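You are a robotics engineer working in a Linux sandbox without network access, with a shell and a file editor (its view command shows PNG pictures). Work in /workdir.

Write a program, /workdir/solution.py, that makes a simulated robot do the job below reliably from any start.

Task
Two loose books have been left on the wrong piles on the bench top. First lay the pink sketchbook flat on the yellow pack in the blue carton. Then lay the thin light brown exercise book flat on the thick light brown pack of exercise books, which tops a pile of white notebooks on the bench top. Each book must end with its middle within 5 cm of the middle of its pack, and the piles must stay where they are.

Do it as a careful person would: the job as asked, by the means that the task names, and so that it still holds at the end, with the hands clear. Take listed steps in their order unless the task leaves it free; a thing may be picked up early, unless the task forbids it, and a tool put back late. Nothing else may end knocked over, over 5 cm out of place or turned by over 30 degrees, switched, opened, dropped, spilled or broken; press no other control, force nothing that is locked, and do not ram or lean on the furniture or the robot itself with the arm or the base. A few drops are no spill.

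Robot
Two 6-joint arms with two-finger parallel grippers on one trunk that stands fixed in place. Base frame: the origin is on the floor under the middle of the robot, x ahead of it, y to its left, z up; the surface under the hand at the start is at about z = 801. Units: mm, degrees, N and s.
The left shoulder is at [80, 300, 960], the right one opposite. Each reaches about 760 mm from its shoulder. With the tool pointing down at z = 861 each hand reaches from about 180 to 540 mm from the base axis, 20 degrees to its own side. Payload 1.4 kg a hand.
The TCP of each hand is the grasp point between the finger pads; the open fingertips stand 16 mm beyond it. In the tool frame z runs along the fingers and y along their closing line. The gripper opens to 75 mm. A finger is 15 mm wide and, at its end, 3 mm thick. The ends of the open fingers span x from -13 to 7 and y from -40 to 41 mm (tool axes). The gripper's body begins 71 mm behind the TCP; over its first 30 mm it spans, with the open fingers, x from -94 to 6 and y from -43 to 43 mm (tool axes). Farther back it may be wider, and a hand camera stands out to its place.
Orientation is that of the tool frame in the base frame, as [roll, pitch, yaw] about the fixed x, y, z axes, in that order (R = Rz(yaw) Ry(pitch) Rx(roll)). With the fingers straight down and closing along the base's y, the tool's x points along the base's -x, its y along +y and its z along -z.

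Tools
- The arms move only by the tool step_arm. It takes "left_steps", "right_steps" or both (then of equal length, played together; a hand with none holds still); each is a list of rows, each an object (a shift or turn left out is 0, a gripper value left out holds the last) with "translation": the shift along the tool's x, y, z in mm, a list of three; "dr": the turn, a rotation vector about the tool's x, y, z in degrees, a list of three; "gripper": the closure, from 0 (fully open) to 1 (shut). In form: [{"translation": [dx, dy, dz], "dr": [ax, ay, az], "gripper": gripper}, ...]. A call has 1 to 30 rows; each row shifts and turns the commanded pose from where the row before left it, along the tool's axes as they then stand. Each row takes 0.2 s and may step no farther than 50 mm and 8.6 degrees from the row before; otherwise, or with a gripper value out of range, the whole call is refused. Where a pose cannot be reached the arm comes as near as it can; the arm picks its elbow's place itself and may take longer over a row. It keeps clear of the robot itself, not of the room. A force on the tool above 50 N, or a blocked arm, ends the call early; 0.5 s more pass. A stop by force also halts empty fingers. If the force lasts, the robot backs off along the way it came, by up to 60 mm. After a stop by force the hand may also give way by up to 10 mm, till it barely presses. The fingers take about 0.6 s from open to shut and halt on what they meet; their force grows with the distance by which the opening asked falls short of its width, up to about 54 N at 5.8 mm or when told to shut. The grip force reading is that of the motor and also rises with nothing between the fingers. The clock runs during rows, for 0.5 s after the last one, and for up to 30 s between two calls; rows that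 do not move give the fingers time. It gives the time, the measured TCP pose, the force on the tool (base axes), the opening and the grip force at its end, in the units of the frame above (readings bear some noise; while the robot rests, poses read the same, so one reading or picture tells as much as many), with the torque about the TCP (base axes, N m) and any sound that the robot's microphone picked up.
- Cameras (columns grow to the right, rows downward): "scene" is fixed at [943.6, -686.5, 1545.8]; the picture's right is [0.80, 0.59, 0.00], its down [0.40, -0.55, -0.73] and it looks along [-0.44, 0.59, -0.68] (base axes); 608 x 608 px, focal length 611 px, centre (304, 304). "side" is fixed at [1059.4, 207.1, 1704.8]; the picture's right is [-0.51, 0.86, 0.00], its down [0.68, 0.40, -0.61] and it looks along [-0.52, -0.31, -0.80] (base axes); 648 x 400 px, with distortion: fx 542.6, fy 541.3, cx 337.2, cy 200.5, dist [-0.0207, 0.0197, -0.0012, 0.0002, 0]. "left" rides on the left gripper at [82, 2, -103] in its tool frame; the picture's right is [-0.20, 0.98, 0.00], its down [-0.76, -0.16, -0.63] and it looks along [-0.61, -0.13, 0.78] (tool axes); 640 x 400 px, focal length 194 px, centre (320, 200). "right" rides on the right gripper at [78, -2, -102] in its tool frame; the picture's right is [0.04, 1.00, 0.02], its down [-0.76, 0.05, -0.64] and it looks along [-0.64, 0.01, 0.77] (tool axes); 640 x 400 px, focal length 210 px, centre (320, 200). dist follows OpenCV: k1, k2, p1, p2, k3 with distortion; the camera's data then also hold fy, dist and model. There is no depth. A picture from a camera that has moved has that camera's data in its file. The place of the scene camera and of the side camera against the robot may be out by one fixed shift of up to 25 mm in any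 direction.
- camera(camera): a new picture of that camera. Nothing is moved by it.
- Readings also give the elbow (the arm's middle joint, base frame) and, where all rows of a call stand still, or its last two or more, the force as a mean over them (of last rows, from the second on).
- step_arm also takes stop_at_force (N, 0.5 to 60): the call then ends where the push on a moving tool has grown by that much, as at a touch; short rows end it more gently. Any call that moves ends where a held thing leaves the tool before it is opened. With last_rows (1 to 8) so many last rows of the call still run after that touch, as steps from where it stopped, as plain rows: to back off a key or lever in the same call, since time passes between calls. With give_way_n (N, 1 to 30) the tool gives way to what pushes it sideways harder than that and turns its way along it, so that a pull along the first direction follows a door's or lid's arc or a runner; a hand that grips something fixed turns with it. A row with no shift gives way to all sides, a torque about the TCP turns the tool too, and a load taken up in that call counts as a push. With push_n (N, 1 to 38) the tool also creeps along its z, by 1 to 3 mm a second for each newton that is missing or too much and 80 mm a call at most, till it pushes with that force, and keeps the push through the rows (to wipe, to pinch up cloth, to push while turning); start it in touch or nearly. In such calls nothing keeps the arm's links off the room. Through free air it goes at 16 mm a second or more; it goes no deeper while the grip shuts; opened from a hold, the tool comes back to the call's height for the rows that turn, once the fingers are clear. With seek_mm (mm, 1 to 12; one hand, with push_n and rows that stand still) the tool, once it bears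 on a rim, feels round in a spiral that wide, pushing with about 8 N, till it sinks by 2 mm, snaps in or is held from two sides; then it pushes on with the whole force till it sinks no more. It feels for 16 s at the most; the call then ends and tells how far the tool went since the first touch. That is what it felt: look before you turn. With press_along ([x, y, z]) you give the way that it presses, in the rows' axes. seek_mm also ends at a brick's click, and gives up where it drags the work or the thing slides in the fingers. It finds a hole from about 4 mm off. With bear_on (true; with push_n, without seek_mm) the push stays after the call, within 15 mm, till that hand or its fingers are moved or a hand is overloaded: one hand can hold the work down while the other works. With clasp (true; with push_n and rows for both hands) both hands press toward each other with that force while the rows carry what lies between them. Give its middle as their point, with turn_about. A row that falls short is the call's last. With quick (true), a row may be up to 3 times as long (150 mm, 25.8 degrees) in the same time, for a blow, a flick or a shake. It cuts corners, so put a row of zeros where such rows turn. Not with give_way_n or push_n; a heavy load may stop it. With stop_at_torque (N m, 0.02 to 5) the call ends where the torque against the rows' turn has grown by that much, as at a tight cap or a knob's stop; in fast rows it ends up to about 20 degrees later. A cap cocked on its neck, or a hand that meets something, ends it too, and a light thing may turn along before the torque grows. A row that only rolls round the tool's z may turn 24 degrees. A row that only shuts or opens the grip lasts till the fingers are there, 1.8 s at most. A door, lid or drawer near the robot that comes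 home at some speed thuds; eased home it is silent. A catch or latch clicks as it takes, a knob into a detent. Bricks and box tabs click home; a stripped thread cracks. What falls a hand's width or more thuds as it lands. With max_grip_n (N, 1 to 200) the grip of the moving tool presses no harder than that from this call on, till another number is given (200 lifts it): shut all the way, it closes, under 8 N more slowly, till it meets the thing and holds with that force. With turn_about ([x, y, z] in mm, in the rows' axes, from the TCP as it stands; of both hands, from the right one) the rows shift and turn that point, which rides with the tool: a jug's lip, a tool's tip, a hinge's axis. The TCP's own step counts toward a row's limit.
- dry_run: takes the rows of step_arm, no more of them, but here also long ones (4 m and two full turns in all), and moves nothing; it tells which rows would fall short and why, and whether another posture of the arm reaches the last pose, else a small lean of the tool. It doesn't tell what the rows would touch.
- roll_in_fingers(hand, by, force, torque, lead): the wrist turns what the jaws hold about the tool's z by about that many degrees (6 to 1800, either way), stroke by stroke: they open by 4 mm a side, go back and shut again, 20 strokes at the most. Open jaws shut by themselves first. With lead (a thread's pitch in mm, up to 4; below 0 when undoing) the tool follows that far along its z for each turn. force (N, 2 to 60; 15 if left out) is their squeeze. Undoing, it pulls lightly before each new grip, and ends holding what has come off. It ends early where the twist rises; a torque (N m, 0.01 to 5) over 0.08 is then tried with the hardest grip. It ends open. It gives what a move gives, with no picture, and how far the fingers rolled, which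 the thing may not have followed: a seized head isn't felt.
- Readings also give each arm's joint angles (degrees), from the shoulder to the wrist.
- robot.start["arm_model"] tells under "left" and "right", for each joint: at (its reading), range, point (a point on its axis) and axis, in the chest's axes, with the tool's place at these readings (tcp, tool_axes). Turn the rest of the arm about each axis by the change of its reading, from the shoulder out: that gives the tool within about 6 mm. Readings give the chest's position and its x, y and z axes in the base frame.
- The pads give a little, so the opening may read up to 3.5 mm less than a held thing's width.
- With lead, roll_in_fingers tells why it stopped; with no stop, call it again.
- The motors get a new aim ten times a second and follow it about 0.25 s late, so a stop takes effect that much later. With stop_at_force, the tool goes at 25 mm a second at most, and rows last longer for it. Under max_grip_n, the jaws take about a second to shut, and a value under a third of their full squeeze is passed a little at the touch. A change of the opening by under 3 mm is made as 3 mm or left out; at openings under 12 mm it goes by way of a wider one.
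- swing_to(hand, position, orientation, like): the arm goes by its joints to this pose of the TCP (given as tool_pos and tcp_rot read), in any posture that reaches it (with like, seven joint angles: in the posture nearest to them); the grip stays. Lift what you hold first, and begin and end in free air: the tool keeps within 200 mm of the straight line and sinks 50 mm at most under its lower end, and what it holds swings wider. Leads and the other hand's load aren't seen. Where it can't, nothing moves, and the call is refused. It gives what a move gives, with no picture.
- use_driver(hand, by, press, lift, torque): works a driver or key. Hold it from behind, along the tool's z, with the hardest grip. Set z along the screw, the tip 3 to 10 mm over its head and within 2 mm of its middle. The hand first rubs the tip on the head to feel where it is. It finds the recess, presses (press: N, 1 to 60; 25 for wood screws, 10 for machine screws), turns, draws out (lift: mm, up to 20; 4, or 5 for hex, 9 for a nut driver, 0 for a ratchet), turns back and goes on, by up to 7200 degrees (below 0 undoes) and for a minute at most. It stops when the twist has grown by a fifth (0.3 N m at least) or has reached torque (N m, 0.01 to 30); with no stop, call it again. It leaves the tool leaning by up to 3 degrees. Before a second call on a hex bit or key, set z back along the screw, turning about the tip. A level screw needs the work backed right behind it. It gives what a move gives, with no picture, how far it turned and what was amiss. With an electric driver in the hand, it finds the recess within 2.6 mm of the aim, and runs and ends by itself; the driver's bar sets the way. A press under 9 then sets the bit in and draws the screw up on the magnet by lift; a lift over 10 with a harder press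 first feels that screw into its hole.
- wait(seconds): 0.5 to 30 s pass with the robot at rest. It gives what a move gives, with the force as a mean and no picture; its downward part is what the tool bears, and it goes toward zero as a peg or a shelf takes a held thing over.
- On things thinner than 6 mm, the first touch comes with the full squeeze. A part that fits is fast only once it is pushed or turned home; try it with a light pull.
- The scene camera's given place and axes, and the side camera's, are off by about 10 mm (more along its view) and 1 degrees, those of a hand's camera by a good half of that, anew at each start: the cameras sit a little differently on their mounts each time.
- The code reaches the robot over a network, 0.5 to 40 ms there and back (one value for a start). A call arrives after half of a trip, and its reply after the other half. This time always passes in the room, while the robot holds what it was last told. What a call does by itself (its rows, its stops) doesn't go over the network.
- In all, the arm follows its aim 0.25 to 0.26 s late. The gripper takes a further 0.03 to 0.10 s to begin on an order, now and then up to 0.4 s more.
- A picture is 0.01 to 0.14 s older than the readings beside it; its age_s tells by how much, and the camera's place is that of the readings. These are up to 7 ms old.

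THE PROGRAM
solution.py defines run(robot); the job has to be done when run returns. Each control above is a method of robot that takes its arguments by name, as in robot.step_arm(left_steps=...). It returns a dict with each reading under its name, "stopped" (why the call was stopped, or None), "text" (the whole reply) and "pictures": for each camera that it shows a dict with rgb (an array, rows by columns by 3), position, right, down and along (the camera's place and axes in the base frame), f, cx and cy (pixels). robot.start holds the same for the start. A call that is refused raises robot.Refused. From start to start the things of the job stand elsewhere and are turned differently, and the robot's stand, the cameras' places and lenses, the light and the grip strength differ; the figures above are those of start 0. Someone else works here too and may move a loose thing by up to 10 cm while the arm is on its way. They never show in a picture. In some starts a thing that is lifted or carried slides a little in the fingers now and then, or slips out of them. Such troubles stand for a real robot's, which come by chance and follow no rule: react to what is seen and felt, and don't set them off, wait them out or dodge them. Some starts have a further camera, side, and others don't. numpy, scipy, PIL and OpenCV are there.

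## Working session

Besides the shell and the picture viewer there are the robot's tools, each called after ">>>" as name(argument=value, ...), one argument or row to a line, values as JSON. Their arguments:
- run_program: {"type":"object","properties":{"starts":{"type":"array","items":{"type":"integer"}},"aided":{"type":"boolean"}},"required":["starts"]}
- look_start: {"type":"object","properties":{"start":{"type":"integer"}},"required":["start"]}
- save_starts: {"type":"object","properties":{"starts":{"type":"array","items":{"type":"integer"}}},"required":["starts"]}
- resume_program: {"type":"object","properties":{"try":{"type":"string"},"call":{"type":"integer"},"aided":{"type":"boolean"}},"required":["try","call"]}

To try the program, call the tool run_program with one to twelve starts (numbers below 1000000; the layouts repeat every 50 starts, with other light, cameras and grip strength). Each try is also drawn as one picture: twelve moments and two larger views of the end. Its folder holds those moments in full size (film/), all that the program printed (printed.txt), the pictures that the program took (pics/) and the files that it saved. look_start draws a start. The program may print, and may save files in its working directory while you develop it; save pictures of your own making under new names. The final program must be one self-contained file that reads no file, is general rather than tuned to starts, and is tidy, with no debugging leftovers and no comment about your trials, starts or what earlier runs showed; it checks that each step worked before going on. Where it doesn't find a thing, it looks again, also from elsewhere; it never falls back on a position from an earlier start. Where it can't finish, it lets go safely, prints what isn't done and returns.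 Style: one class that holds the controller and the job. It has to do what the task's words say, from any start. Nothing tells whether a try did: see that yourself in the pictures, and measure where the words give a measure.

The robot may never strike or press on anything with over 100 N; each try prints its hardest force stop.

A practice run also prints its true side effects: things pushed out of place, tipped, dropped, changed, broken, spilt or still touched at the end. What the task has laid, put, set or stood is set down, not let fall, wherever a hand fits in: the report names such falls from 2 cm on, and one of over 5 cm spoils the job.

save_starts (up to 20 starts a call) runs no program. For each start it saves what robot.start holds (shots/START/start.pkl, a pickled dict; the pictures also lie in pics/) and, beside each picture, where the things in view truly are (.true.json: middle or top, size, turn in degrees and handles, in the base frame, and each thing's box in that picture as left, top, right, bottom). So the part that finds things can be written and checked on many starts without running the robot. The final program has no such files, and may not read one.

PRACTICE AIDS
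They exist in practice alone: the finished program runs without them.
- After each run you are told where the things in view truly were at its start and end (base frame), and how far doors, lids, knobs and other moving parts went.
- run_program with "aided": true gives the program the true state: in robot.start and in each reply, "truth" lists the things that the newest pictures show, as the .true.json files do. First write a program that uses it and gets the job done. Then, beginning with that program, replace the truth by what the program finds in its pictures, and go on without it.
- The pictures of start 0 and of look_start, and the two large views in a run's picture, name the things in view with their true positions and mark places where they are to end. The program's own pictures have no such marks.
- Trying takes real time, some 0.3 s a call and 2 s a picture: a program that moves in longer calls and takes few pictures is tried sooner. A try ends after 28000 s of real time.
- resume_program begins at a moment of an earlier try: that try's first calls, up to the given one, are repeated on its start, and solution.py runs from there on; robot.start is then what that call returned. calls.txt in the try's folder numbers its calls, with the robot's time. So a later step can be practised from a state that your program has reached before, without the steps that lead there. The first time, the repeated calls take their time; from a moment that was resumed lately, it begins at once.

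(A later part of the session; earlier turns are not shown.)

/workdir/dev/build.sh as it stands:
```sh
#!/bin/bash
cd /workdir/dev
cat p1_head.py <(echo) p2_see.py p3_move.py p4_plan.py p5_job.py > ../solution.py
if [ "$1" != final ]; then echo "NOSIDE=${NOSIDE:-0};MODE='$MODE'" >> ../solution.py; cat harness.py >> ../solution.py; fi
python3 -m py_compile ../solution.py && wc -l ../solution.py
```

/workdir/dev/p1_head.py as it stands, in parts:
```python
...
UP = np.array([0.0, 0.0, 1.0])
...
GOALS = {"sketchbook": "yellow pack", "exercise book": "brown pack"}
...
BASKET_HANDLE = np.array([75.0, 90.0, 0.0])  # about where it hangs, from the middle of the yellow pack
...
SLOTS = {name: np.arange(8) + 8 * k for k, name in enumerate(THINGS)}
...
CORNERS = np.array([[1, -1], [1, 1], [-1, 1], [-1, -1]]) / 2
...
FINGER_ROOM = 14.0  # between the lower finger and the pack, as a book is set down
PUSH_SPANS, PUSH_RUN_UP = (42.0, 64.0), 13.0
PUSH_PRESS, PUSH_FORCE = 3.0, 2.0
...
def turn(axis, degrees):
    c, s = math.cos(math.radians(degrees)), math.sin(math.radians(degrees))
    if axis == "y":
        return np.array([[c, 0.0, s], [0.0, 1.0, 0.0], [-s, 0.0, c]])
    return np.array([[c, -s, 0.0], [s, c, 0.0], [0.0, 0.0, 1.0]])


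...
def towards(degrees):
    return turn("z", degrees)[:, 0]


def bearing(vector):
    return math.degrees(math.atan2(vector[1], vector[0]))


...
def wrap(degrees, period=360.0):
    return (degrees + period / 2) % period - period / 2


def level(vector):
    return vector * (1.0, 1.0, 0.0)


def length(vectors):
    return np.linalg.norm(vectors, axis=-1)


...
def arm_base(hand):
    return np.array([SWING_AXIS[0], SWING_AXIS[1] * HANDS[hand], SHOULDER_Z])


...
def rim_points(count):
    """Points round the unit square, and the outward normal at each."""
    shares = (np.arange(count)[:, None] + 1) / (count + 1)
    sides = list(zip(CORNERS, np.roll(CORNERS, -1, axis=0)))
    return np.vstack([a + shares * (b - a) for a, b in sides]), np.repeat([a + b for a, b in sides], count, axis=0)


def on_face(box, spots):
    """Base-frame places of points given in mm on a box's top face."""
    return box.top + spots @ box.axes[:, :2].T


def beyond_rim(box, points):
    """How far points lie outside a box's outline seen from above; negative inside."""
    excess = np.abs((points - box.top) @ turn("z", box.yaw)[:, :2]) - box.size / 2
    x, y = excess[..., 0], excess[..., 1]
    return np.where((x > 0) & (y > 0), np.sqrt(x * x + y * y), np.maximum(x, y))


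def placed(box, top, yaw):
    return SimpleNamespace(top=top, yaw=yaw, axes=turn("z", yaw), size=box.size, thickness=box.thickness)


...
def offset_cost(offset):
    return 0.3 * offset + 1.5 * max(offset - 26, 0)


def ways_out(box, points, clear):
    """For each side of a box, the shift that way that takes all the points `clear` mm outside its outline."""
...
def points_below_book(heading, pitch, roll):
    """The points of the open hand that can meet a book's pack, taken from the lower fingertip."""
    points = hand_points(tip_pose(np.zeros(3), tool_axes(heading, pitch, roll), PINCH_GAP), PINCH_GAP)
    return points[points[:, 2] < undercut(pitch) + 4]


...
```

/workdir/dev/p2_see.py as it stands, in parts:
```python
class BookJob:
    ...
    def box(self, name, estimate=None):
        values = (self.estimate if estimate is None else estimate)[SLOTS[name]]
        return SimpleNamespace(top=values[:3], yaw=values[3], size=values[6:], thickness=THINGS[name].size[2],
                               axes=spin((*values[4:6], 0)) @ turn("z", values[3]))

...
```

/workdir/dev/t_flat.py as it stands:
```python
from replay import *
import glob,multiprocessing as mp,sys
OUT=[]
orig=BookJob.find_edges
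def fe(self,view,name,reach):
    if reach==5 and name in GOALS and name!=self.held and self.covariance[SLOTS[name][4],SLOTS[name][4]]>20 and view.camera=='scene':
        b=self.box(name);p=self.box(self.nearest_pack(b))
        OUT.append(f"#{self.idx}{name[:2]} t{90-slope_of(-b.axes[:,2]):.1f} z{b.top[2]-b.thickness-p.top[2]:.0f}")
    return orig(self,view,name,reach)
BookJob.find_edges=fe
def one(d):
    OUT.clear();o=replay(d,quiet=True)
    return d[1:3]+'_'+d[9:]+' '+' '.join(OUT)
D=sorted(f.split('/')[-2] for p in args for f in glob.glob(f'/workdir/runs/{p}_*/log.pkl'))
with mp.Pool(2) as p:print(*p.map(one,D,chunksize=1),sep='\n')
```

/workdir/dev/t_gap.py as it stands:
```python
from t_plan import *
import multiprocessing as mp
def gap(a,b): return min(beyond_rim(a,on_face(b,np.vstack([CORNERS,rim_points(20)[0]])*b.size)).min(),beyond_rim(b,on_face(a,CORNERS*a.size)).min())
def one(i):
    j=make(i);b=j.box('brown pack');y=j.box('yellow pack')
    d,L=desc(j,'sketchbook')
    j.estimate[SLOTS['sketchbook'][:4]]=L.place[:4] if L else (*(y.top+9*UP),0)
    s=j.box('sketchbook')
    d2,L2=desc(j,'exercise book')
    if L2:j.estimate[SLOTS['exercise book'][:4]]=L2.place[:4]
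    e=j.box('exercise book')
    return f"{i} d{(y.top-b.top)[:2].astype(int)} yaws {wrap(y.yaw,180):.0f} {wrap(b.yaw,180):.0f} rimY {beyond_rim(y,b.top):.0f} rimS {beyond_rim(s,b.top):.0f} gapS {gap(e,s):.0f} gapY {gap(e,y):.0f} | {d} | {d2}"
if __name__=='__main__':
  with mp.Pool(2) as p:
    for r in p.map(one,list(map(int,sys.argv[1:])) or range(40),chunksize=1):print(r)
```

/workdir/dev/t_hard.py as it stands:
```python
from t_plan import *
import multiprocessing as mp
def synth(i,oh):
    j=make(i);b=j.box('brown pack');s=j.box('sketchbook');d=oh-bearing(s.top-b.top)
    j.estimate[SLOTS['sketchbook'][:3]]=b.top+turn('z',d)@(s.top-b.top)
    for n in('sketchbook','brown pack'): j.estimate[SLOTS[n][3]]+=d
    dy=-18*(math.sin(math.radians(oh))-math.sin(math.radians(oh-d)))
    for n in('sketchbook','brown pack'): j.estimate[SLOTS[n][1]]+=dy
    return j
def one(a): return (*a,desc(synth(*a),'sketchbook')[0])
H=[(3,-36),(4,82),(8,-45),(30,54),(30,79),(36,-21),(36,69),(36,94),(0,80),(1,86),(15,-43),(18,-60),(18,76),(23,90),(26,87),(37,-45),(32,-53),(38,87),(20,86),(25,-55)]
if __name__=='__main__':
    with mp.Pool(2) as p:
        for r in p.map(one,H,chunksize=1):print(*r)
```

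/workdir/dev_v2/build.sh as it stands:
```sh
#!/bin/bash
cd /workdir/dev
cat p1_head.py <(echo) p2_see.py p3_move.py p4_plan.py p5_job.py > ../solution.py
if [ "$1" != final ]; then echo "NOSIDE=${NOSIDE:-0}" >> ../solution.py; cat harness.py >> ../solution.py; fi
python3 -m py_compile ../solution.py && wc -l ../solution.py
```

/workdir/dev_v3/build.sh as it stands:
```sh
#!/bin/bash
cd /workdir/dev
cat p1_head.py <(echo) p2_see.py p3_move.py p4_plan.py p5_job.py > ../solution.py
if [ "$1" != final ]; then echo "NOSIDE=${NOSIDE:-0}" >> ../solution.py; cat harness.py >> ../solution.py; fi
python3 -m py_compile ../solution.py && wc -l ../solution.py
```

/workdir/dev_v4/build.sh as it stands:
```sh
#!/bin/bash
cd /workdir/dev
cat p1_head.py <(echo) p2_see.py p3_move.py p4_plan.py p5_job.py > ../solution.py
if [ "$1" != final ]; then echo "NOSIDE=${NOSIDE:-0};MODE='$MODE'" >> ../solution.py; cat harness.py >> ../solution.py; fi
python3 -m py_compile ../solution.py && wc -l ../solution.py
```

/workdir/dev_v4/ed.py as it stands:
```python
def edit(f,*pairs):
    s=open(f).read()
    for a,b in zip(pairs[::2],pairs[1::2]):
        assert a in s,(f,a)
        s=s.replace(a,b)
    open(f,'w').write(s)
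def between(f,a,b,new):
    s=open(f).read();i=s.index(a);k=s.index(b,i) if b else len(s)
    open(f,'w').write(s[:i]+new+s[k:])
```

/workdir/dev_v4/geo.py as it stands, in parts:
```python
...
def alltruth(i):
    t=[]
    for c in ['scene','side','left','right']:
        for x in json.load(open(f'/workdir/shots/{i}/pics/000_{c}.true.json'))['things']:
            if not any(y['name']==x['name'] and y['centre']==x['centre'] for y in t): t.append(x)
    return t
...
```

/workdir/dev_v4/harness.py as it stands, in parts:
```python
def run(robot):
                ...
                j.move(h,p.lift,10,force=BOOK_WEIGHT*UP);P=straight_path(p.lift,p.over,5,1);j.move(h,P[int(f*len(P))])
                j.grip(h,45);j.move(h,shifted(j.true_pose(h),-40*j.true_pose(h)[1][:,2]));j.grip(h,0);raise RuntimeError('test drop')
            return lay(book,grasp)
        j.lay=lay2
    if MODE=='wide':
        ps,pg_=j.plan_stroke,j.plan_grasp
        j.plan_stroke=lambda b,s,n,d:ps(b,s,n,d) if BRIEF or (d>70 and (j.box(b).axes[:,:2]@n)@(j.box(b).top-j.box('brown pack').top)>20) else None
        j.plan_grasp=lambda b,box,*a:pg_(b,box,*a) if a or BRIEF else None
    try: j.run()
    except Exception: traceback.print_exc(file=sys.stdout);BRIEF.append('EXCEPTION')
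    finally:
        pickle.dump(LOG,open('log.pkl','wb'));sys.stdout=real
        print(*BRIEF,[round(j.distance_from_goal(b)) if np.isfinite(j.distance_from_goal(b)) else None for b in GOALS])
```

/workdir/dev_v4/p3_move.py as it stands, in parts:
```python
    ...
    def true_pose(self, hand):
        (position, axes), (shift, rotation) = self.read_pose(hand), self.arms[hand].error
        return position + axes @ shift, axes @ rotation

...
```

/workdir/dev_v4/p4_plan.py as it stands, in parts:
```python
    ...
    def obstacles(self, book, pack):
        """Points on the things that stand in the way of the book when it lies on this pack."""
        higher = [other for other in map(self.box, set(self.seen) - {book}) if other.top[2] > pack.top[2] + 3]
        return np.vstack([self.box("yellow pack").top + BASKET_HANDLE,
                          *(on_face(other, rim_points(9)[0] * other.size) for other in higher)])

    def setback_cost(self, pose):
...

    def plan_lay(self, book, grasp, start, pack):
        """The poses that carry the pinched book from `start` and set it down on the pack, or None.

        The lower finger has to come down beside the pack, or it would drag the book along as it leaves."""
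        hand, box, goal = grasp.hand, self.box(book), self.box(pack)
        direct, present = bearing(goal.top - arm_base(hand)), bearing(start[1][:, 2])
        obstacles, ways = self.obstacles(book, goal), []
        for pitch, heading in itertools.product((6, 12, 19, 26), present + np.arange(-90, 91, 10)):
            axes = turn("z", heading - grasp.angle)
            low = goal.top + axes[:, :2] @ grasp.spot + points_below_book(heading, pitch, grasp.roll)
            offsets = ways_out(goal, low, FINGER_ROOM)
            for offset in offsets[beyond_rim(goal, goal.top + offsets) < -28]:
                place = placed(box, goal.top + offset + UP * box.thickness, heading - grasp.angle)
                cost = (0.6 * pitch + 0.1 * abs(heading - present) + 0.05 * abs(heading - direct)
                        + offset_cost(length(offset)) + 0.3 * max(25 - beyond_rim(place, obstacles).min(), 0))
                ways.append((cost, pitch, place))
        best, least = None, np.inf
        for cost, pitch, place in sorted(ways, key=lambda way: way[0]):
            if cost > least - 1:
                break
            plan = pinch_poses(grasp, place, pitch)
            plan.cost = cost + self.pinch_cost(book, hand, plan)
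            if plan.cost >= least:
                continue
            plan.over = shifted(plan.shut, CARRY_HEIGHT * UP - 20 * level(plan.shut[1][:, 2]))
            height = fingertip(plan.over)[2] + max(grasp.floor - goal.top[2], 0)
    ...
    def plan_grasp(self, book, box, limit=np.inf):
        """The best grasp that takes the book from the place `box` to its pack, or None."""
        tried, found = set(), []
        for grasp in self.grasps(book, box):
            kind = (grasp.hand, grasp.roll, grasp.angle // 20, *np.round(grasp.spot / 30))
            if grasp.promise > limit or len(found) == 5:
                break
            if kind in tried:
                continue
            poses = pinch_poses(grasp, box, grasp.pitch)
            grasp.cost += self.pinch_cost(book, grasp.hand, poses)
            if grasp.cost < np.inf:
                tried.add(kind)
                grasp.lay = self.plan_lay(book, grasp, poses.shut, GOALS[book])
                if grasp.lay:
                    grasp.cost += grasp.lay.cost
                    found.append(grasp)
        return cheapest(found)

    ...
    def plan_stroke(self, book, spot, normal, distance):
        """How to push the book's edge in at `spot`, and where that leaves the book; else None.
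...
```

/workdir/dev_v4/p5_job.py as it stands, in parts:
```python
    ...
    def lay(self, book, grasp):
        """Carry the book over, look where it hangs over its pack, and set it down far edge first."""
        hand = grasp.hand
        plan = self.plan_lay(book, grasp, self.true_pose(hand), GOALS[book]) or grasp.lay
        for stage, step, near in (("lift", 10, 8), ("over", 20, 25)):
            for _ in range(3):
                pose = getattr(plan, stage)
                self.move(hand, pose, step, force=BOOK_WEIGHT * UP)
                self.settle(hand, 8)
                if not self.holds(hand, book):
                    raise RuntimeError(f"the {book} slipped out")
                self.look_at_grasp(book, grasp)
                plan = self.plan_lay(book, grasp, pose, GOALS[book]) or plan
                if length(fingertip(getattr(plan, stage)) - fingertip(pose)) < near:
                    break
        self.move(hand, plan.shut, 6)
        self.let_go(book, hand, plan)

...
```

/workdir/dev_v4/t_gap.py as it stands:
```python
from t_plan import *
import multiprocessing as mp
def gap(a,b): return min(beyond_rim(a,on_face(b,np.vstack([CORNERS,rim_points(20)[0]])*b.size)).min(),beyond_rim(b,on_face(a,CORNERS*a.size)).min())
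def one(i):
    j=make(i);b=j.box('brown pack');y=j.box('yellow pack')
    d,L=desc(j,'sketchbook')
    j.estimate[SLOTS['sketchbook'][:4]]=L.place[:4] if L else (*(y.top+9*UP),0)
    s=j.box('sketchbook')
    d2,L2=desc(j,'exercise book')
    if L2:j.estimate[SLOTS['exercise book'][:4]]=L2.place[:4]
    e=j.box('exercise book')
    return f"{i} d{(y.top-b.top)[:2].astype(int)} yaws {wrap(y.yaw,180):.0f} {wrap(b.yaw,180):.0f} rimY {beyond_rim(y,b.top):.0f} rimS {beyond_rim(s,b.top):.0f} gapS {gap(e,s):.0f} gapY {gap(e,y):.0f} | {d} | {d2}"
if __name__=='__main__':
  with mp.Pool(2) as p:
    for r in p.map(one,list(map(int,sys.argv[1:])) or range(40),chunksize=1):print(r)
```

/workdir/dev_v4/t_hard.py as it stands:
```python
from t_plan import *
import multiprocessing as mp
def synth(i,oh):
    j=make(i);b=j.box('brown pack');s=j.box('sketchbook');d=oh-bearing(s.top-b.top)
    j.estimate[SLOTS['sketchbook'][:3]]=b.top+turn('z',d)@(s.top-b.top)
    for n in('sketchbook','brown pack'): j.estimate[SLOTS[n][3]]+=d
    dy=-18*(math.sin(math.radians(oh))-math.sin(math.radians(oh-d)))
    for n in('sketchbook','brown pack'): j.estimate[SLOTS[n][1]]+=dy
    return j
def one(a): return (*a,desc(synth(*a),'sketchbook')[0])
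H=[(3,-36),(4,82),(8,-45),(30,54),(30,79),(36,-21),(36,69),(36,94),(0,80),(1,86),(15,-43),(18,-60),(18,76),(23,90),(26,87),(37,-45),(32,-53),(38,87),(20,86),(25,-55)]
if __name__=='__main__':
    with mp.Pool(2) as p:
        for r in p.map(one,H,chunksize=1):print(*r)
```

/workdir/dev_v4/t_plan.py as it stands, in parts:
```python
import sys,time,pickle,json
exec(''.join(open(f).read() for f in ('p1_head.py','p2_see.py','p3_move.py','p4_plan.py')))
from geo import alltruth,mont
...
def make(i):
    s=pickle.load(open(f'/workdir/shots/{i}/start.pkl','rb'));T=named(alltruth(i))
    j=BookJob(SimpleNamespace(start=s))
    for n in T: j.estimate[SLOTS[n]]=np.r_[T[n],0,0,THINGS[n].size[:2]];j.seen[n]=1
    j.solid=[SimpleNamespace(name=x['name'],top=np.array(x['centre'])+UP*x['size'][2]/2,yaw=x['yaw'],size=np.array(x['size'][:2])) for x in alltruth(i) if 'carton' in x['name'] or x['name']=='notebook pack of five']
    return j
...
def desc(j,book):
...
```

```bash
cd /workdir/dev && ls /workdir/runs/018_start9828 /workdir/runs/018_start9828/film; python3 - <<'E'
from ed import *
edit('p4_plan.py','''        return np.vstack([self.box("yellow pack").top + BASKET_HANDLE,
                          *(on_face(other, rim_points(9)[0] * other.size) for other in higher)])
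''','''        return np.vstack([self.box("yellow pack").top + BASKET_HANDLE,
                          *(on_face(other, np.vstack([CORNERS, rim_points(15)[0]]) * other.size) for other in higher)])
''')
E
cat > t_handle.py <<'E'
from t_plan import *
import multiprocessing as mp
def one(i):
    j=make(i);y=j.box('yellow pack');d,L=desc(j,'sketchbook')
    j.estimate[SLOTS['sketchbook'][:4]]=L.place[:4];s=j.box('sketchbook')
    return f"{i}:{beyond_rim(s,y.top+BASKET_HANDLE):.0f}"
with mp.Pool(2) as p:print(*p.map(one,range(40),chunksize=1))
print([ (x['name'],x['centre'],x['size'],x['yaw']) for x in alltruth(28) if 'basket' in x['name'] or 'carton' in x['name']])
E
python3 t_handle.py
```

```text
/workdir/runs/018_start9828:
calls.txt
film
film.png
log.pkl
out.txt
pics
printed.txt
solution.py

/workdir/runs/018_start9828/film:
00_0s.png
01_14s.png
02_22s.png
03_29s.png
04_32s.png
05_38s.png
06_53s.png
07_61s.png
08_69s.png
09_75s.png
10_87s.png
11_90s.png
0:21 1:60 2:31 3:58 4:24 5:52 6:55 7:17 8:13 9:57 10:52 11:25 12:29 13:35 14:30 15:23 16:47 17:50 18:26 19:35 20:35 21:12 22:36 23:9 24:40 25:17 26:60 27:7 28:29 29:32 30:21 31:59 32:29 33:51 34:21 35:39 36:60 37:34 38:14 39:52Traceback (most recent call last):
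  File "/workdir/dev/t_handle.py", line 8, in <module>
    print([ (x['name'],x['centre'],x['size'],x['yaw']) for x in alltruth(28) if 'basket' in x['name'] or 'carton' in x['name']])
                                   ~^^^^^^^^
KeyError: 'size'
```

```bash
cd /workdir/dev && python3 replay.py 018_start9828 55 'sketchbook' | tail -2
```

```text
55 sk[ 531  189  951 -160]1.0 ex[ 554 -350  901   85]1.0 ye[527 192 942  83]0.4 bl[ 598 -354  894   85]0.4 br[614 -55 904 133]0.9 0.4s
[array([151.7, 202.2]), array([182.6, 187.2]), array([147.9, 208.9]), array([147.4, 210. ]), array([148. , 208.7])]
```

View /workdir/dev/m.png

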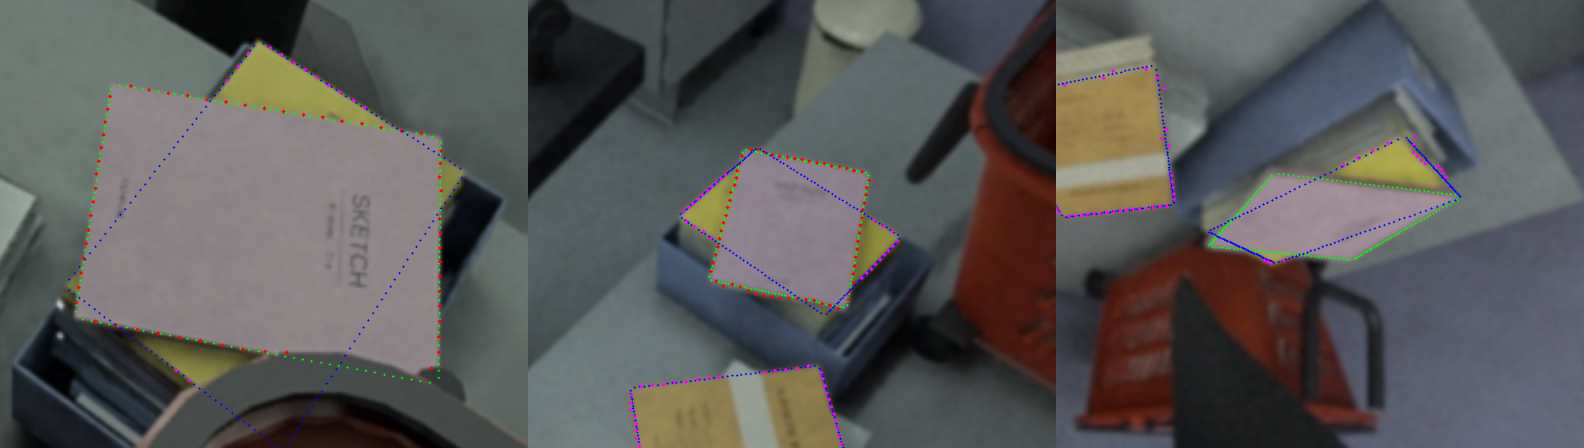

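```bash
cd /workdir/dev && python3 - <<'E'
from ed import *
between('p4_plan.py','    def plan_lay(','        best, least = None, np.inf','''    def places(self, book, grasp, present):
        """Where on its pack a grasp that now has the heading `present` can leave the book: cost, pitch and place.

        The lower finger has to come down beside the pack, or it would drag the book along as it leaves."""
        box, goal = self.box(book), self.box(GOALS[book])
        direct, obstacles = bearing(goal.top - arm_base(grasp.hand)), self.obstacles(book, goal)
        away = towards(bearing(goal.top - obstacles[length(obstacles - goal.top).argmin()]))
        for pitch, heading in itertools.product((6, 12, 19, 26), present + np.arange(-90, 91, 10)):
            yaw = heading - grasp.angle
            low = goal.top + turn("z", yaw)[:, :2] @ grasp.spot + points_below_book(heading, pitch, grasp.roll)
            for dodge in (0, 15, 30):
                offsets, crowded = dodge * away + ways_out(goal, low + dodge * away, FINGER_ROOM), False
                for offset in offsets[beyond_rim(goal, goal.top + offsets) < -28]:
                    place = placed(box, goal.top + offset + UP * box.thickness, yaw)
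                    room = beyond_rim(place, obstacles).min()
                    crowded |= room < BOOK_ROOM
                    cost = (0.6 * pitch + 0.1 * abs(heading - present) + 0.05 * abs(heading - direct)
                            + offset_cost(length(offset)) + 0.05 * max(BOOK_ROOM - room, 0) ** 2)
                    if book == "sketchbook":
                        cost += 0.4 * max(ROOM_FOR_EXERCISE_BOOK - beyond_rim(place, self.box("brown pack").top), 0)
                    if room > 6:
                        yield cost, pitch, place
                if not crowded:
                    break

    def plan_lay(self, book, grasp, start):
        """The poses that carry the pinched book from `start` and set it down on its pack, or None."""
        hand, box, goal = grasp.hand, self.box(book), self.box(GOALS[book])
        present = bearing(start[1][:, 2])
''')
edit('p4_plan.py','sorted(ways, key=lambda way: way[0])','sorted(self.places(book, grasp, present), key=lambda way: way[0])','poses.shut, GOALS[book])','poses.shut)')
edit('p5_job.py','self.true_pose(hand), GOALS[book])','self.true_pose(hand))','pose, GOALS[book]) or plan','pose) or plan')
edit('p1_head.py','PUSH_SPANS,','BOOK_ROOM = 28.0  # wished for between a laid book and anything higher\nROOM_FOR_EXERCISE_BOOK = 160.0  # wished for between the laid sketchbook and the middle of the brown pack\nPUSH_SPANS,')
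E
time python3 t_gap.py | cut -d' ' -f1,7- | sed 's/ yaws.*rimY/ rimY/; s/([^)]*)//g' | cut -c1-190;  python3 t_handle.py 2>/dev/null
```

```text
0 rimY 215 rimS 185 gapS 88 gapY 120 | 65 l+ [ 51 -79] hd6 lv69 p10 lay-44/12 o10  1s | 48 r+ [  0 -69] hd0 lv-0 p10 lay10/6 o21  0s
1 rimY 193 rimS 173 gapS 76 gapY 106 | 49 l+ [ 56 -76] hd-6 lv22 p10 lay4/6 o26  1s | 53 r+ [ 10 -69] hd10 lv1 p10 lay20/6 o23  0s
2 rimY 212 rimS 215 gapS 64 gapY 103 | [-1>59 r 127/25 sk-8 p36 r-4] 45 l+ [56 76] hd-17 lv-22 p10 lay-17/6 o25  5s | 58 r+ [-30 -69] hd-7 lv30 p10 lay-7/6 o25  0s
3 23 rimY 196 rimS 174 gapS 76 gapY 104 | 69 l+ [ 52 -83] hd3 lv60 p10 lay33/12 o25  1s | 48 r+ [  7 -69] hd2 lv-8 p10 lay12/6 o21  0s
4 rimY 149 rimS 134 gapS 24 gapY 56 | 59 r+ [-16 -77] hd35 lv-11 p10 lay75/6 o15  0s | 61 r+ [-19 -69] hd7 lv31 p10 lay7/6 o28  0s
5 52 rimY 216 rimS 199 gapS 115 gapY 125 | 43 l- [ 50 -79] hd-8 lv-4 p10 lay2/6 o25  0s | 54 r+ [ 29 -70] hd20 lv-4 p10 lay40/6 o15  0s
6 rimY 196 rimS 192 gapS 97 gapY 91 | [-1>72 l -113/40 sk0 p36 r4] 57 l+ [-58  76] hd-9 lv-44 p10 lay41/6 o15  4s | 64 r+ [ 44 -74] hd36 lv14 p10 lay56/6 o8  0s
7 rimY 199 rimS 207 gapS 103 gapY 102 | 41 r+ [ 44 -79] hd20 lv1 p10 lay60/6 o15  0s | 84 r+ [ 63 -72] hd25 lv-19 p10 lay45/12 o5  2s
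8 1 rimY 212 rimS 215 gapS 75 gapY 113 | 88 l+ [ 51 -83] hd1 lv83 p31 lay-39/12 o12  6s | 46 r+ [  0 -69] hd2 lv-0 p10 lay2/6 o20  0s
9 45 rimY 174 rimS 165 gapS 77 gapY 77 | [-1>71 l -135/40 sk24 p36 r7] 48 r+ [-56  76] hd12 lv22 p10 lay12/6 o26  6s | 54 r+ [ 25 -69] hd13 lv-14 p10 lay33/6 o16  0s
10 rimY 185 rimS 159 gapS 75 gapY 81 | [-1>65 l -125/55 sk8 p36 r6] 44 l+ [-50  79] hd1 lv-4 p10 lay1/6 o26  4s | 57 r+ [ 33 -72] hd29 lv7 p10 lay49/6 o12  0s
11 rimY 191 rimS 196 gapS 55 gapY 88 | [-1>65 r 153/25 sk-24 p36 r-4] 43 r+ [56 79] hd29 lv10 p10 lay79/6 o0  5s | 48 r+ [ -7 -69] hd-2 lv8 p10 lay-12/6 o22  0s
12 rimY 163 rimS 149 gapS 33 gapY 71 | 51 r+ [-54 -79] hd33 lv-42 p10 lay53/12 o0  0s | 46 r+ [  0 -69] hd0 lv-0 p10 lay-0/6 o20  0s
13 0 rimY 177 rimS 181 gapS 51 gapY 85 | 42 r+ [-56 -76] hd40 lv-22 p10 lay70/6 o0  0s | 49 r+ [  0 -69] hd5 lv-0 p10 lay5/6 o21  0s
14 -62 rimY 192 rimS 226 gapS 102 gapY 81 | [-1>78 l 118/25 sk-0 p28 r-3] 54 l- [58 76] hd15 lv44 p10 lay15/6 o27  5s | 90 l+ [-48 -72] hd-23 lv6 p10 lay27/6 o32  1s
15 rimY 193 rimS 170 gapS 69 gapY 95 | 66 l+ [ 51 -79] hd1 lv69 p10 lay-49/12 o10  1s | 49 r+ [  0 -69] hd-1 lv-0 p10 lay9/6 o20  0s
16 57 rimY 172 rimS 170 gapS 70 gapY 72 | [-1>82 l -123/55 sk32 p28 r11] 47 r+ [-53  81] hd18 lv12 p10 lay78/6 o15  4s | 62 r- [ 37 -69] hd4 lv-38 p10 lay24/6 o15  0s
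17 rimY 170 rimS 147 gapS 40 gapY 75 | [103>75 l -76/25 sk-8 p36 r-3] 56 r+ [-51 -62] hd21 lv-53 p10 lay41/12 o16  8s | 47 r+ [  0 -69] hd0 lv-0 p10 lay10/6 o20  0s
18 rimY 210 rimS 188 gapS 68 gapY 115 | [95>77 l -100/95 sk0 p32 r0] 48 r+ [54 79] hd20 lv-42 p10 lay50/6 o0  5s | 50 r+ [  0 -69] hd-7 lv-0 p10 lay-7/6 o20  0s
19 rimY 208 rimS 210 gapS 56 gapY 91 | [-1>66 r 131/25 sk-8 p32 r-5] 48 l+ [59 73] hd-4 lv-1 p10 lay-4/6 o26  3s | 62 r+ [-30 -69] hd0 lv30 p10 lay-0/6 o27  0s
20 -38 rimY 219 rimS 217 gapS 66 gapY 101 | [-1>71 r 142/25 sk-16 p32 r-5] 49 l+ [56 76] hd-3 lv-22 p10 lay-3/6 o25  4s | 54 r+ [-22 -69] hd3 lv23 p10 lay-7/6 o22  0s
21 rimY 176 rimS 170 gapS 46 gapY 53 | [-1>93 r -78/40 sk0 p36 r8] 77 r+ [-56  79] hd50 lv-10 p17 lay60/6 o15  11s | 86 r- [-55 -72] hd-31 lv12 p10 lay19/6 o28  2s
22 rimY 203 rimS 221 gapS 74 gapY 90 | [-1>71 r 127/40 sk-0 p28 r-7] 53 l+ [44 79] hd-0 lv-1 p10 lay-0/6 o29  4s | 74 r+ [-37 -69] hd5 lv38 p10 lay5/26 o26  1s
23 rimY 174 rimS 170 gapS 57 gapY 48 | [-1>76 l -88/40 sk0 p36 r7] 61 r+ [-56  79] hd39 lv-10 p17 lay59/6 o15  5s | 90 l+ [-63 -72] hd-33 lv19 p10 lay7/6 o24  2s
24 rimY 227 rimS 186 gapS 70 gapY 113 | [-1>66 r 111/25 sk0 p36 r-4] 56 l- [58 76] hd7 lv44 p10 lay-43/6 o2  4s | 75 r+ [-52 -69] hd3 lv53 p10 lay3/12 o25  1s
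25 rimY 192 rimS 170 gapS 73 gapY 66 | [-1>70 l -108/40 sk0 p36 r8] 56 r+ [-59  73] hd30 lv1 p10 lay70/6 o15  4s | 72 r+ [ 52 -70] hd16 lv-25 p10 lay56/6 o3  2s
26 26 rimY 201 rimS 197 gapS 89 gapY 113 | 56 l+ [ 52 -83] hd6 lv60 p10 lay26/12 o26  1s | 49 r+ [ 10 -69] hd13 lv1 p10 lay23/6 o19  0s
27 rimY 180 rimS 167 gapS 63 gapY 110 | [-1>74 l -94/40 sk0 p36 r7] 61 r+ [-56  79] hd33 lv-10 p10 lay53/6 o15  5s | [105>95 r -97/25 sk0 p36 r-2] 59 r+ [ 69 -19] hd51 lv-18 p10 lay51/12 o25
28 rimY 159 rimS 161 gapS 41 gapY 40 | 42 r+ [-56 -79] hd13 lv10 p10 lay83/6 o0  0s | 65 r+ [-45 -69] hd-5 lv45 p10 lay15/12 o23  0s
29 -44 rimY 200 rimS 182 gapS 39 gapY 79 | 42 r+ [-44 -79] hd16 lv-1 p10 lay86/6 o2  0s | 61 r- [-30 -69] hd3 lv30 p10 lay3/12 o25  0s
30 84 rimY 185 rimS 186 gapS 77 gapY 100 | 45 r+ [ 44 -79] hd24 lv1 p10 lay64/6 o18  0s | 80 r+ [ 59 -74] hd43 lv2 p10 lay53/6 o12  1s
31 rimY 199 rimS 162 gapS 74 gapY 82 | [-1>60 l -126/40 sk0 p40 r4] 44 r+ [-56  76] hd18 lv22 p10 lay8/6 o25  7s | 59 r+ [ 40 -72] hd24 lv1 p10 lay54/6 o6  0s
32 rimY 218 rimS 204 gapS 59 gapY 106 | [-1>60 r 135/25 sk-0 p40 r-3] 45 r+ [56 79] hd12 lv10 p10 lay82/6 o0  5s | 55 r+ [-22 -69] hd-4 lv23 p10 lay-4/6 o27  0s
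33 65 rimY 202 rimS 174 gapS 90 gapY 108 | 44 r+ [ 53 -81] hd15 lv12 p10 lay15/6 o22  0s | 58 r+ [ 33 -72] hd35 lv7 p10 lay55/6 o13  0s
34 rimY 195 rimS 177 gapS 33 gapY 73 | 45 r+ [ 41 -77] hd52 lv-13 p10 lay62/6 o15  0s | 83 r+ [-45 -69] hd0 lv45 p10 lay10/19 o28  2s
35 rimY 220 rimS 182 gapS 66 gapY 102 | [-1>66 r 106/25 sk0 p36 r-4] 56 l- [58 76] hd2 lv44 p10 lay-48/6 o4  3s | 90 l+ [-48 -72] hd-37 lv6 p10 lay13/6 o33  2s
36 29 rimY 216 rimS 212 gapS 104 gapY 130 | 64 l+ [ 52 -83] hd9 lv60 p10 lay29/12 o25  1s | 51 r+ [  7 -69] hd4 lv-8 p10 lay14/6 o22  0s
37 rimY 218 rimS 221 gapS 70 gapY 110 | [-1>70 r 136/25 sk-16 p28 r-5] 48 l- [59 73] hd1 lv-1 p10 lay1/6 o24  4s | 58 r+ [-30 -69] hd1 lv30 p10 lay1/6 o24  0s
38 rimY 196 rimS 176 gapS 105 gapY 110 | [-1>78 l -90/40 sk0 p36 r7] 63 r+ [-56  79] hd37 lv-10 p17 lay67/6 o15  6s | 87 r+ [  0 -69] hd-3 lv-0 p10 lay47/12 o43  2s
39 rimY 184 rimS 184 gapS 97 gapY 84 | 50 l+ [ 53 -81] hd-17 lv12 p10 lay3/12 o24  0s | 55 r+ [ 22 -69] hd-7 lv-23 p17 lay23/6 o18  0s
0:22 1:60 2:31 3:58 4:18 5:52 6:25 7:24 8:20 9:57 10:52 11:25 12:29 13:35 14:30 15:23 16:29 17:45 18:26 19:35 20:35 21:24 22:36 23:23 24:40 25:24 26:60 27:18 28:29 29:32 30:29 31:59 32:29 33:51 34:31 35:39 36:60 37:34 38:29 39:52
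real	1m19.957s
user	2m31.920s
sys	0m0.131s
```

```bash
cd /workdir/dev; time python3 t_cover.py 4 | sed 's/([^)]*)//g'
```

```text
0 80 [ 696 -133] [-83 289] [-1>102 r -111/95 sk24 p24 r11] 50 r+ [54 71] hd20 lv-35 p10 lay80/6 o2  7s
1 -52 [694 -46] [-88 267] [-1>112 r -62/25 sk0 p36 r2] 102 r+ [-51 -79] hd19 lv-87 p24 lay49/12 o9  5s
3 -57 [657  -7] [-105  267] 96 r+ [-52 -75] hd42 lv-53 p38 lay52/12 o2  6s
3 -36 [657  -7] [-105  267] [-1>108 r 132/75 sk-16 p24 r-5] 74 l+ [-47  87] hd8 lv52 p10 lay18/6 o24  4s
5 -59 [657 133] [-118  291] [-1>113 l -70/25 sk0 p36 r-2] 101 l- [-51 -70] hd9 lv-79 p10 lay49/6 o14  8s
8 -45 [673 -78] [-134  274] [-1>101 r 123/95 sk-8 p28 r0] 68 r- [-51  87] hd23 lv77 p10 lay43/12 o24  8s
15 -43 [ 695 -157] [-70 272] [-1>106 r 126/75 sk-16 p28 r-5] 73 r- [-47  87] hd1 lv52 p10 lay11/6 o25  3s
16 -41 [672 -54] [-101  236] [-1>117 r 127/75 sk-8 p24 r0] 80 l+ [-47  87] hd7 lv52 p10 lay-13/12 o24  5s
18 -60 [708  16] [-45 290] [-1>142 l -72/25 sk-24 p28 r-2] 114 r+ [-51 -54] hd27 lv-44 p31 lay47/6 o19  6s
20 -59 [689 -16] [-101  291] [-1>105 r -70/25 sk0 p36 r3] 93 r+ [-51 -87] hd13 lv-95 p24 lay53/12 o6  7s
21 -45 [614 -42] [-65 252] [-1>110 r -56/25 sk0 p36 r0] 100 r+ [-51 -79] hd24 lv-87 p24 lay54/12 o13  5s
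22 -56 [690  14] [-96 272] [-1>111 r -66/25 sk0 p32 r3] 97 r+ [-51 -66] hd27 lv-67 p17 lay57/12 o12  6s
23 -49 [660  49] [-53 257] [-1>128 r -60/25 sk0 p28 r0] 113 r+ [-51 -79] hd20 lv-87 p31 lay40/12 o10  5s
28 -59 [610 -59] [-84 248] [-1>102 r -69/25 sk0 p36 r-2] 91 r+ [-51 -70] hd9 lv-79 p10 lay39/12 o15  8s
29 -56 [684 -10] [-117  259] [-1>118 r -68/25 sk0 p36 r2] 108 r+ [-51 -79] hd14 lv-87 p31 lay64/12 o12  9s
29 92 [684 -10] [-117  259] 96 l+ [ 51 -87] hd0 lv95 p31 lay-40/6 o13  7s
30 -63 [713  85] [-105  253] 104 r+ [-51 -87] hd26 lv-77 p24 lay46/12 o9  5s
30 54 [713  85] [-105  253] NONE 2.8s
34 -59 [658  82] [-85 266] [-1>118 l -71/25 sk0 p36 r2] 104 r+ [-51 -54] hd31 lv-44 p38 lay51/12 o20  10s
35 -68 [665   4] [-32 299] [-1>108 l -79/25 sk0 p28 r-2] 88 r+ [-51 -79] hd-1 lv-87 p10 lay39/6 o16  11s
36 -69 [782 -25] [-140  283] 97 r+ [-51 -87] hd20 lv-77 p17 lay50/12 o0  1s
36 -21 [782 -25] [-140  283] NONE 0.7s
36 69 [782 -25] [-140  283] NONE 0.9s
36 94 [782 -25] [-140  283] NONE 1.4s
37 -56 [674  76] [-92 291] [-1>118 l -66/25 sk0 p36 r2] 104 r+ [-51 -66] hd25 lv-67 p31 lay45/6 o20  8s
37 -45 [674  76] [-92 291] [-1>115 r 124/95 sk-16 p24 r-11] 73 l- [-51  79] hd33 lv87 p10 lay-37/6 o11  6s
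39 -57 [626 -70] [-90 281] [105>100 r -68/25 sk0 p36 r-2] 89 r+ [-51 -87] hd11 lv-95 p24 lay31/12 o11  8s
160 9 [ 60.  75.  84. 108.]
real	6m55.871s
user	13m43.720s
sys	0m0.370s
```

```bash
cd /workdir/dev && python3 - <<'E'
import sys
sys.argv=sys.argv[:1]
from t_plan import *
R=[]
for i in range(40):
    j=make(i);b=j.box('brown pack');s=j.box('sketchbook');e=j.box('exercise book');bl=j.box('blue pack')
    R.append((round(bearing(s.top-b.top)),i,b.top[:2].astype(int).tolist(),round(length(level(s.top-b.top))),round(wrap(s.yaw-b.yaw,180)),'ex',bl.top[:2].astype(int).tolist(),round(bearing(e.top-bl.top))))
for r in sorted(R):print(*r)
E
```

```text
-175 30 [713, 85] 45 0 ex [738, -193] -177
-136 34 [658, 82] 46 0 ex [685, -206] 180
-127 28 [610, -59] 45 0 ex [593, -354] 175
-123 29 [684, -10] 46 0 ex [702, -294] -177
-114 4 [684, 106] 46 0 ex [684, -199] 177
-79 13 [625, 159] 46 0 ex [676, -114] -174
-75 12 [641, -16] 47 0 ex [685, -310] 180
-66 17 [627, 45] 46 0 ex [651, -245] 180
-34 9 [612, 17] 46 0 ex [656, -272] -177
-24 31 [565, -62] 46 0 ex [581, -332] 175
-23 10 [642, 200] 46 0 ex [665, -96] 179
-22 16 [672, -54] 46 0 ex [730, -348] -176
-12 6 [666, 125] 45 0 ex [677, -145] 175
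-8 25 [661, -92] 45 0 ex [698, -366] 176
6 27 [622, 137] 46 0 ex [643, -143] 174
11 38 [637, 19] 46 0 ex [652, -261] 177
13 23 [660, 49] 46 0 ex [677, -238] 176
23 21 [614, -42] 46 0 ex [648, -332] 179
27 35 [665, 4] 46 0 ex [682, -253] 174
33 24 [670, -25] 46 0 ex [725, -268] -177
38 14 [652, 171] 46 0 ex [723, -88] -172
47 22 [690, 14] 45 0 ex [746, -250] -175
48 2 [645, -1] 46 0 ex [667, -252] 174
52 19 [701, -21] 46 0 ex [739, -283] 180
56 32 [621, -102] 46 0 ex [625, -359] 176
57 37 [674, 76] 45 0 ex [710, -191] -179
63 20 [689, -16] 46 0 ex [740, -274] -177
74 11 [643, -73] 46 0 ex [658, -334] 177
91 18 [708, 16] 46 0 ex [699, -251] 172
103 8 [673, -78] 45 0 ex [682, -338] -179
112 15 [695, -157] 45 0 ex [707, -426] 179
117 0 [696, -133] 46 0 ex [708, -374] 180
124 3 [657, -7] 46 0 ex [680, -279] -177
127 26 [652, 126] 46 0 ex [666, -138] -176
130 36 [782, -25] 45 0 ex [802, -268] -176
134 1 [694, -46] 46 0 ex [717, -320] 180
134 39 [626, -70] 46 0 ex [587, -346] 174
152 5 [657, 133] 45 0 ex [645, -121] 180
166 33 [547, 2] 45 0 ex [571, -262] -175
180 7 [677, -64] 46 0 ex [658, -346] 175
```

```bash
cd /workdir/dev && cat > t_none.py <<'E'
from t_hard import *
for a in [(30,54),(30,79),(36,-21),(36,69),(36,94),(36,20),(36,45),(36,0),(36,-45)]:
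    j=synth(*a);book='sketchbook';box=j.box(book)
    S=[(normal,share,distance,j.plan_stroke(book, (normal / 2 + share * normal[::-1]) * box.size, normal, distance))
                   for normal in rim_points(1)[1] for share in (-0.41, -0.3, -0.15, 0, 0.15, 0.3, 0.41)
                   for distance in (25, 40, 55, 75, 95)]
    D={}
    for n,sh,d,s in S:
        if s:D.setdefault(round(bearing(s.shift)),[]).append(f'{sh}/{d}')
    print(a,D,desc(j,book)[0])
E
python3 t_none.py; grep -E "UPDATE|ACT|  T |PLAN|Start|cannot" /workdir/runs/020_start162/out.txt | sed 's/  */ /g' | cut -c1-170 | tail -12
```

```text
(30, 54) {-47: ['-0.41/25', '-0.3/25', '-0.15/25', '-0.15/40', '-0.15/55', '0/25', '0/40', '0/55', '0.15/25', '0.15/40', '0.15/55', '0.3/25', '0.3/40', '0.3/55', '0.41/25', '0.41/40', '0.41/55'], 43: ['-0.3/25', '-0.15/25', '0/25', '0.15/25', '0.3/25']} NONE 2.6s
(30, 79) {-22: ['-0.41/25', '-0.41/40', '-0.3/25', '-0.3/40', '-0.15/25', '-0.15/40', '0/25', '0/40'], 68: ['-0.15/25', '0/25', '0.15/25', '0.3/25', '0.41/25', '0.41/40'], -112: ['-0.3/25', '-0.3/40', '-0.3/55', '-0.3/75', '-0.3/95', '-0.15/25', '-0.15/40', '-0.15/55', '-0.15/75', '-0.15/95']} [-1>82 l -112/95 sk24 p32 r6] 44 r+ [47 81] hd34 lv-16 p10 lay74/6 o0 (19exer)(15yell) 5s
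(36, -21) {58: ['-0.41/25']} NONE 0.8s
(36, 69) {58: ['0.3/25']} NONE 0.9s
(36, 94) {83: ['0.15/25'], -97: ['-0.41/25', '-0.41/40', '-0.3/25', '-0.3/40']} NONE 1.4s
(36, 20) {99: ['-0.41/25', '-0.41/40']} NONE 1.4s
(36, 45) {-56: ['0.41/25', '0.41/40', '0.41/55']} NONE 0.8s
(36, 0) {-101: ['0.41/25']} NONE 0.7s
(36, -45) {-56: ['-0.41/25', '-0.41/40', '-0.3/25']} NONE 0.9s
 T sketchbook [ 651. -62. 1003.5 2. 13. ]
 T sketchbook [573. 208. 997.5 19. 14. ]
 T sketchbook [573. 208. 980.5 21. 15. ]
 T sketchbook [555. 197. 987.5 18. 17. ]
 T sketchbook [556. 200. 994.5 18. 21. ]
Starting over: test drop.
 T sketchbook [ 555. 199. 1005.5 18. 23. ]
 T sketchbook [ 671. -52. 1009.5 -2. 22. ]
 T sketchbook [678. -47. 938.5 -2. 13. ]
 T sketchbook [693. -48. 915.5 -3. 0. ]
UPDATE 47 ['scene', 'side', 'right'] sk[ 5 -3 -8 0]1.0 ex[ 3 -3 -9 0]1.0 ye[ 3 -2 -8 0]0.9 bl[ 1 -2 -9 0]0.3 br[ 4 -2 -9 0]0.5 [ 3.9 -0.4 0.6 0.1 -1.4 1.5]
The hands cannot get at the sketchbook.
```

```bash
cd /workdir/dev && python3 - <<'E'
from ed import *
edit('harness.py',"    try: j.run()","""    if MODE=='flip':
        pp,pg_=j.plan_push,j.plan_grasp
        def flip(b,limit):
            if BRIEF:return pp(b,limit)
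            box=j.box(b);n=max(rim_points(1)[1],key=lambda n:(box.axes[:,:2]@n)@(box.top-j.box('brown pack').top))
            S=[j.plan_stroke(b,(n/2+sh*n[::-1])*box.size,n,92) for sh in(0,-.08,.08,-.15,.15)]
            return next(filter(None,S),None)
        j.plan_push=flip
        j.plan_grasp=lambda b,box,*a:pg_(b,box,*a) if a or BRIEF else None
    try: j.run()""")
E
python3 - <<'E'
import sys
sys.argv=sys.argv[:1]
from t_plan import *
for i in (3,26,1,39,0,15,8,30,5,33,7,34,29,4,28,36,13,12):
    j=make(i);b='sketchbook';box=j.box(b);n=max(rim_points(1)[1],key=lambda n:(box.axes[:,:2]@n)@(box.top-j.box('brown pack').top))
    print(i,[int(bool(j.plan_stroke(b,(n/2+sh*n[::-1])*box.size,n,92))) for sh in(0,-.08,.08,-.15,.15)],end='; ')
E
```

```text
3 [1, 1, 1, 0, 1]; 26 [1, 0, 1, 0, 1]; 1 [0, 0, 0, 0, 0]; 39 [0, 0, 1, 0, 1]; 0 [1, 1, 1, 1, 1]; 15 [1, 1, 1, 1, 1]; 8 [1, 1, 1, 1, 0]; 30 [0, 0, 0, 0, 0]; 5 [0, 0, 0, 0, 0]; 33 [0, 0, 0, 0, 0]; 7 [0, 0, 0, 0, 0]; 34 [0, 0, 0, 0, 0]; 29 [0, 0, 0, 0, 0]; 4 [0, 0, 0, 0, 0]; 28 [0, 0, 0, 0, 0]; 36 [0, 0, 0, 0, 0]; 13 [1, 1, 1, 1, 1]; 12 [1, 1, 1, 1, 1]; 
```

```bash
cd /workdir/dev && MODE=flip ./build.sh
```

```text
1222 ../solution.py
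```

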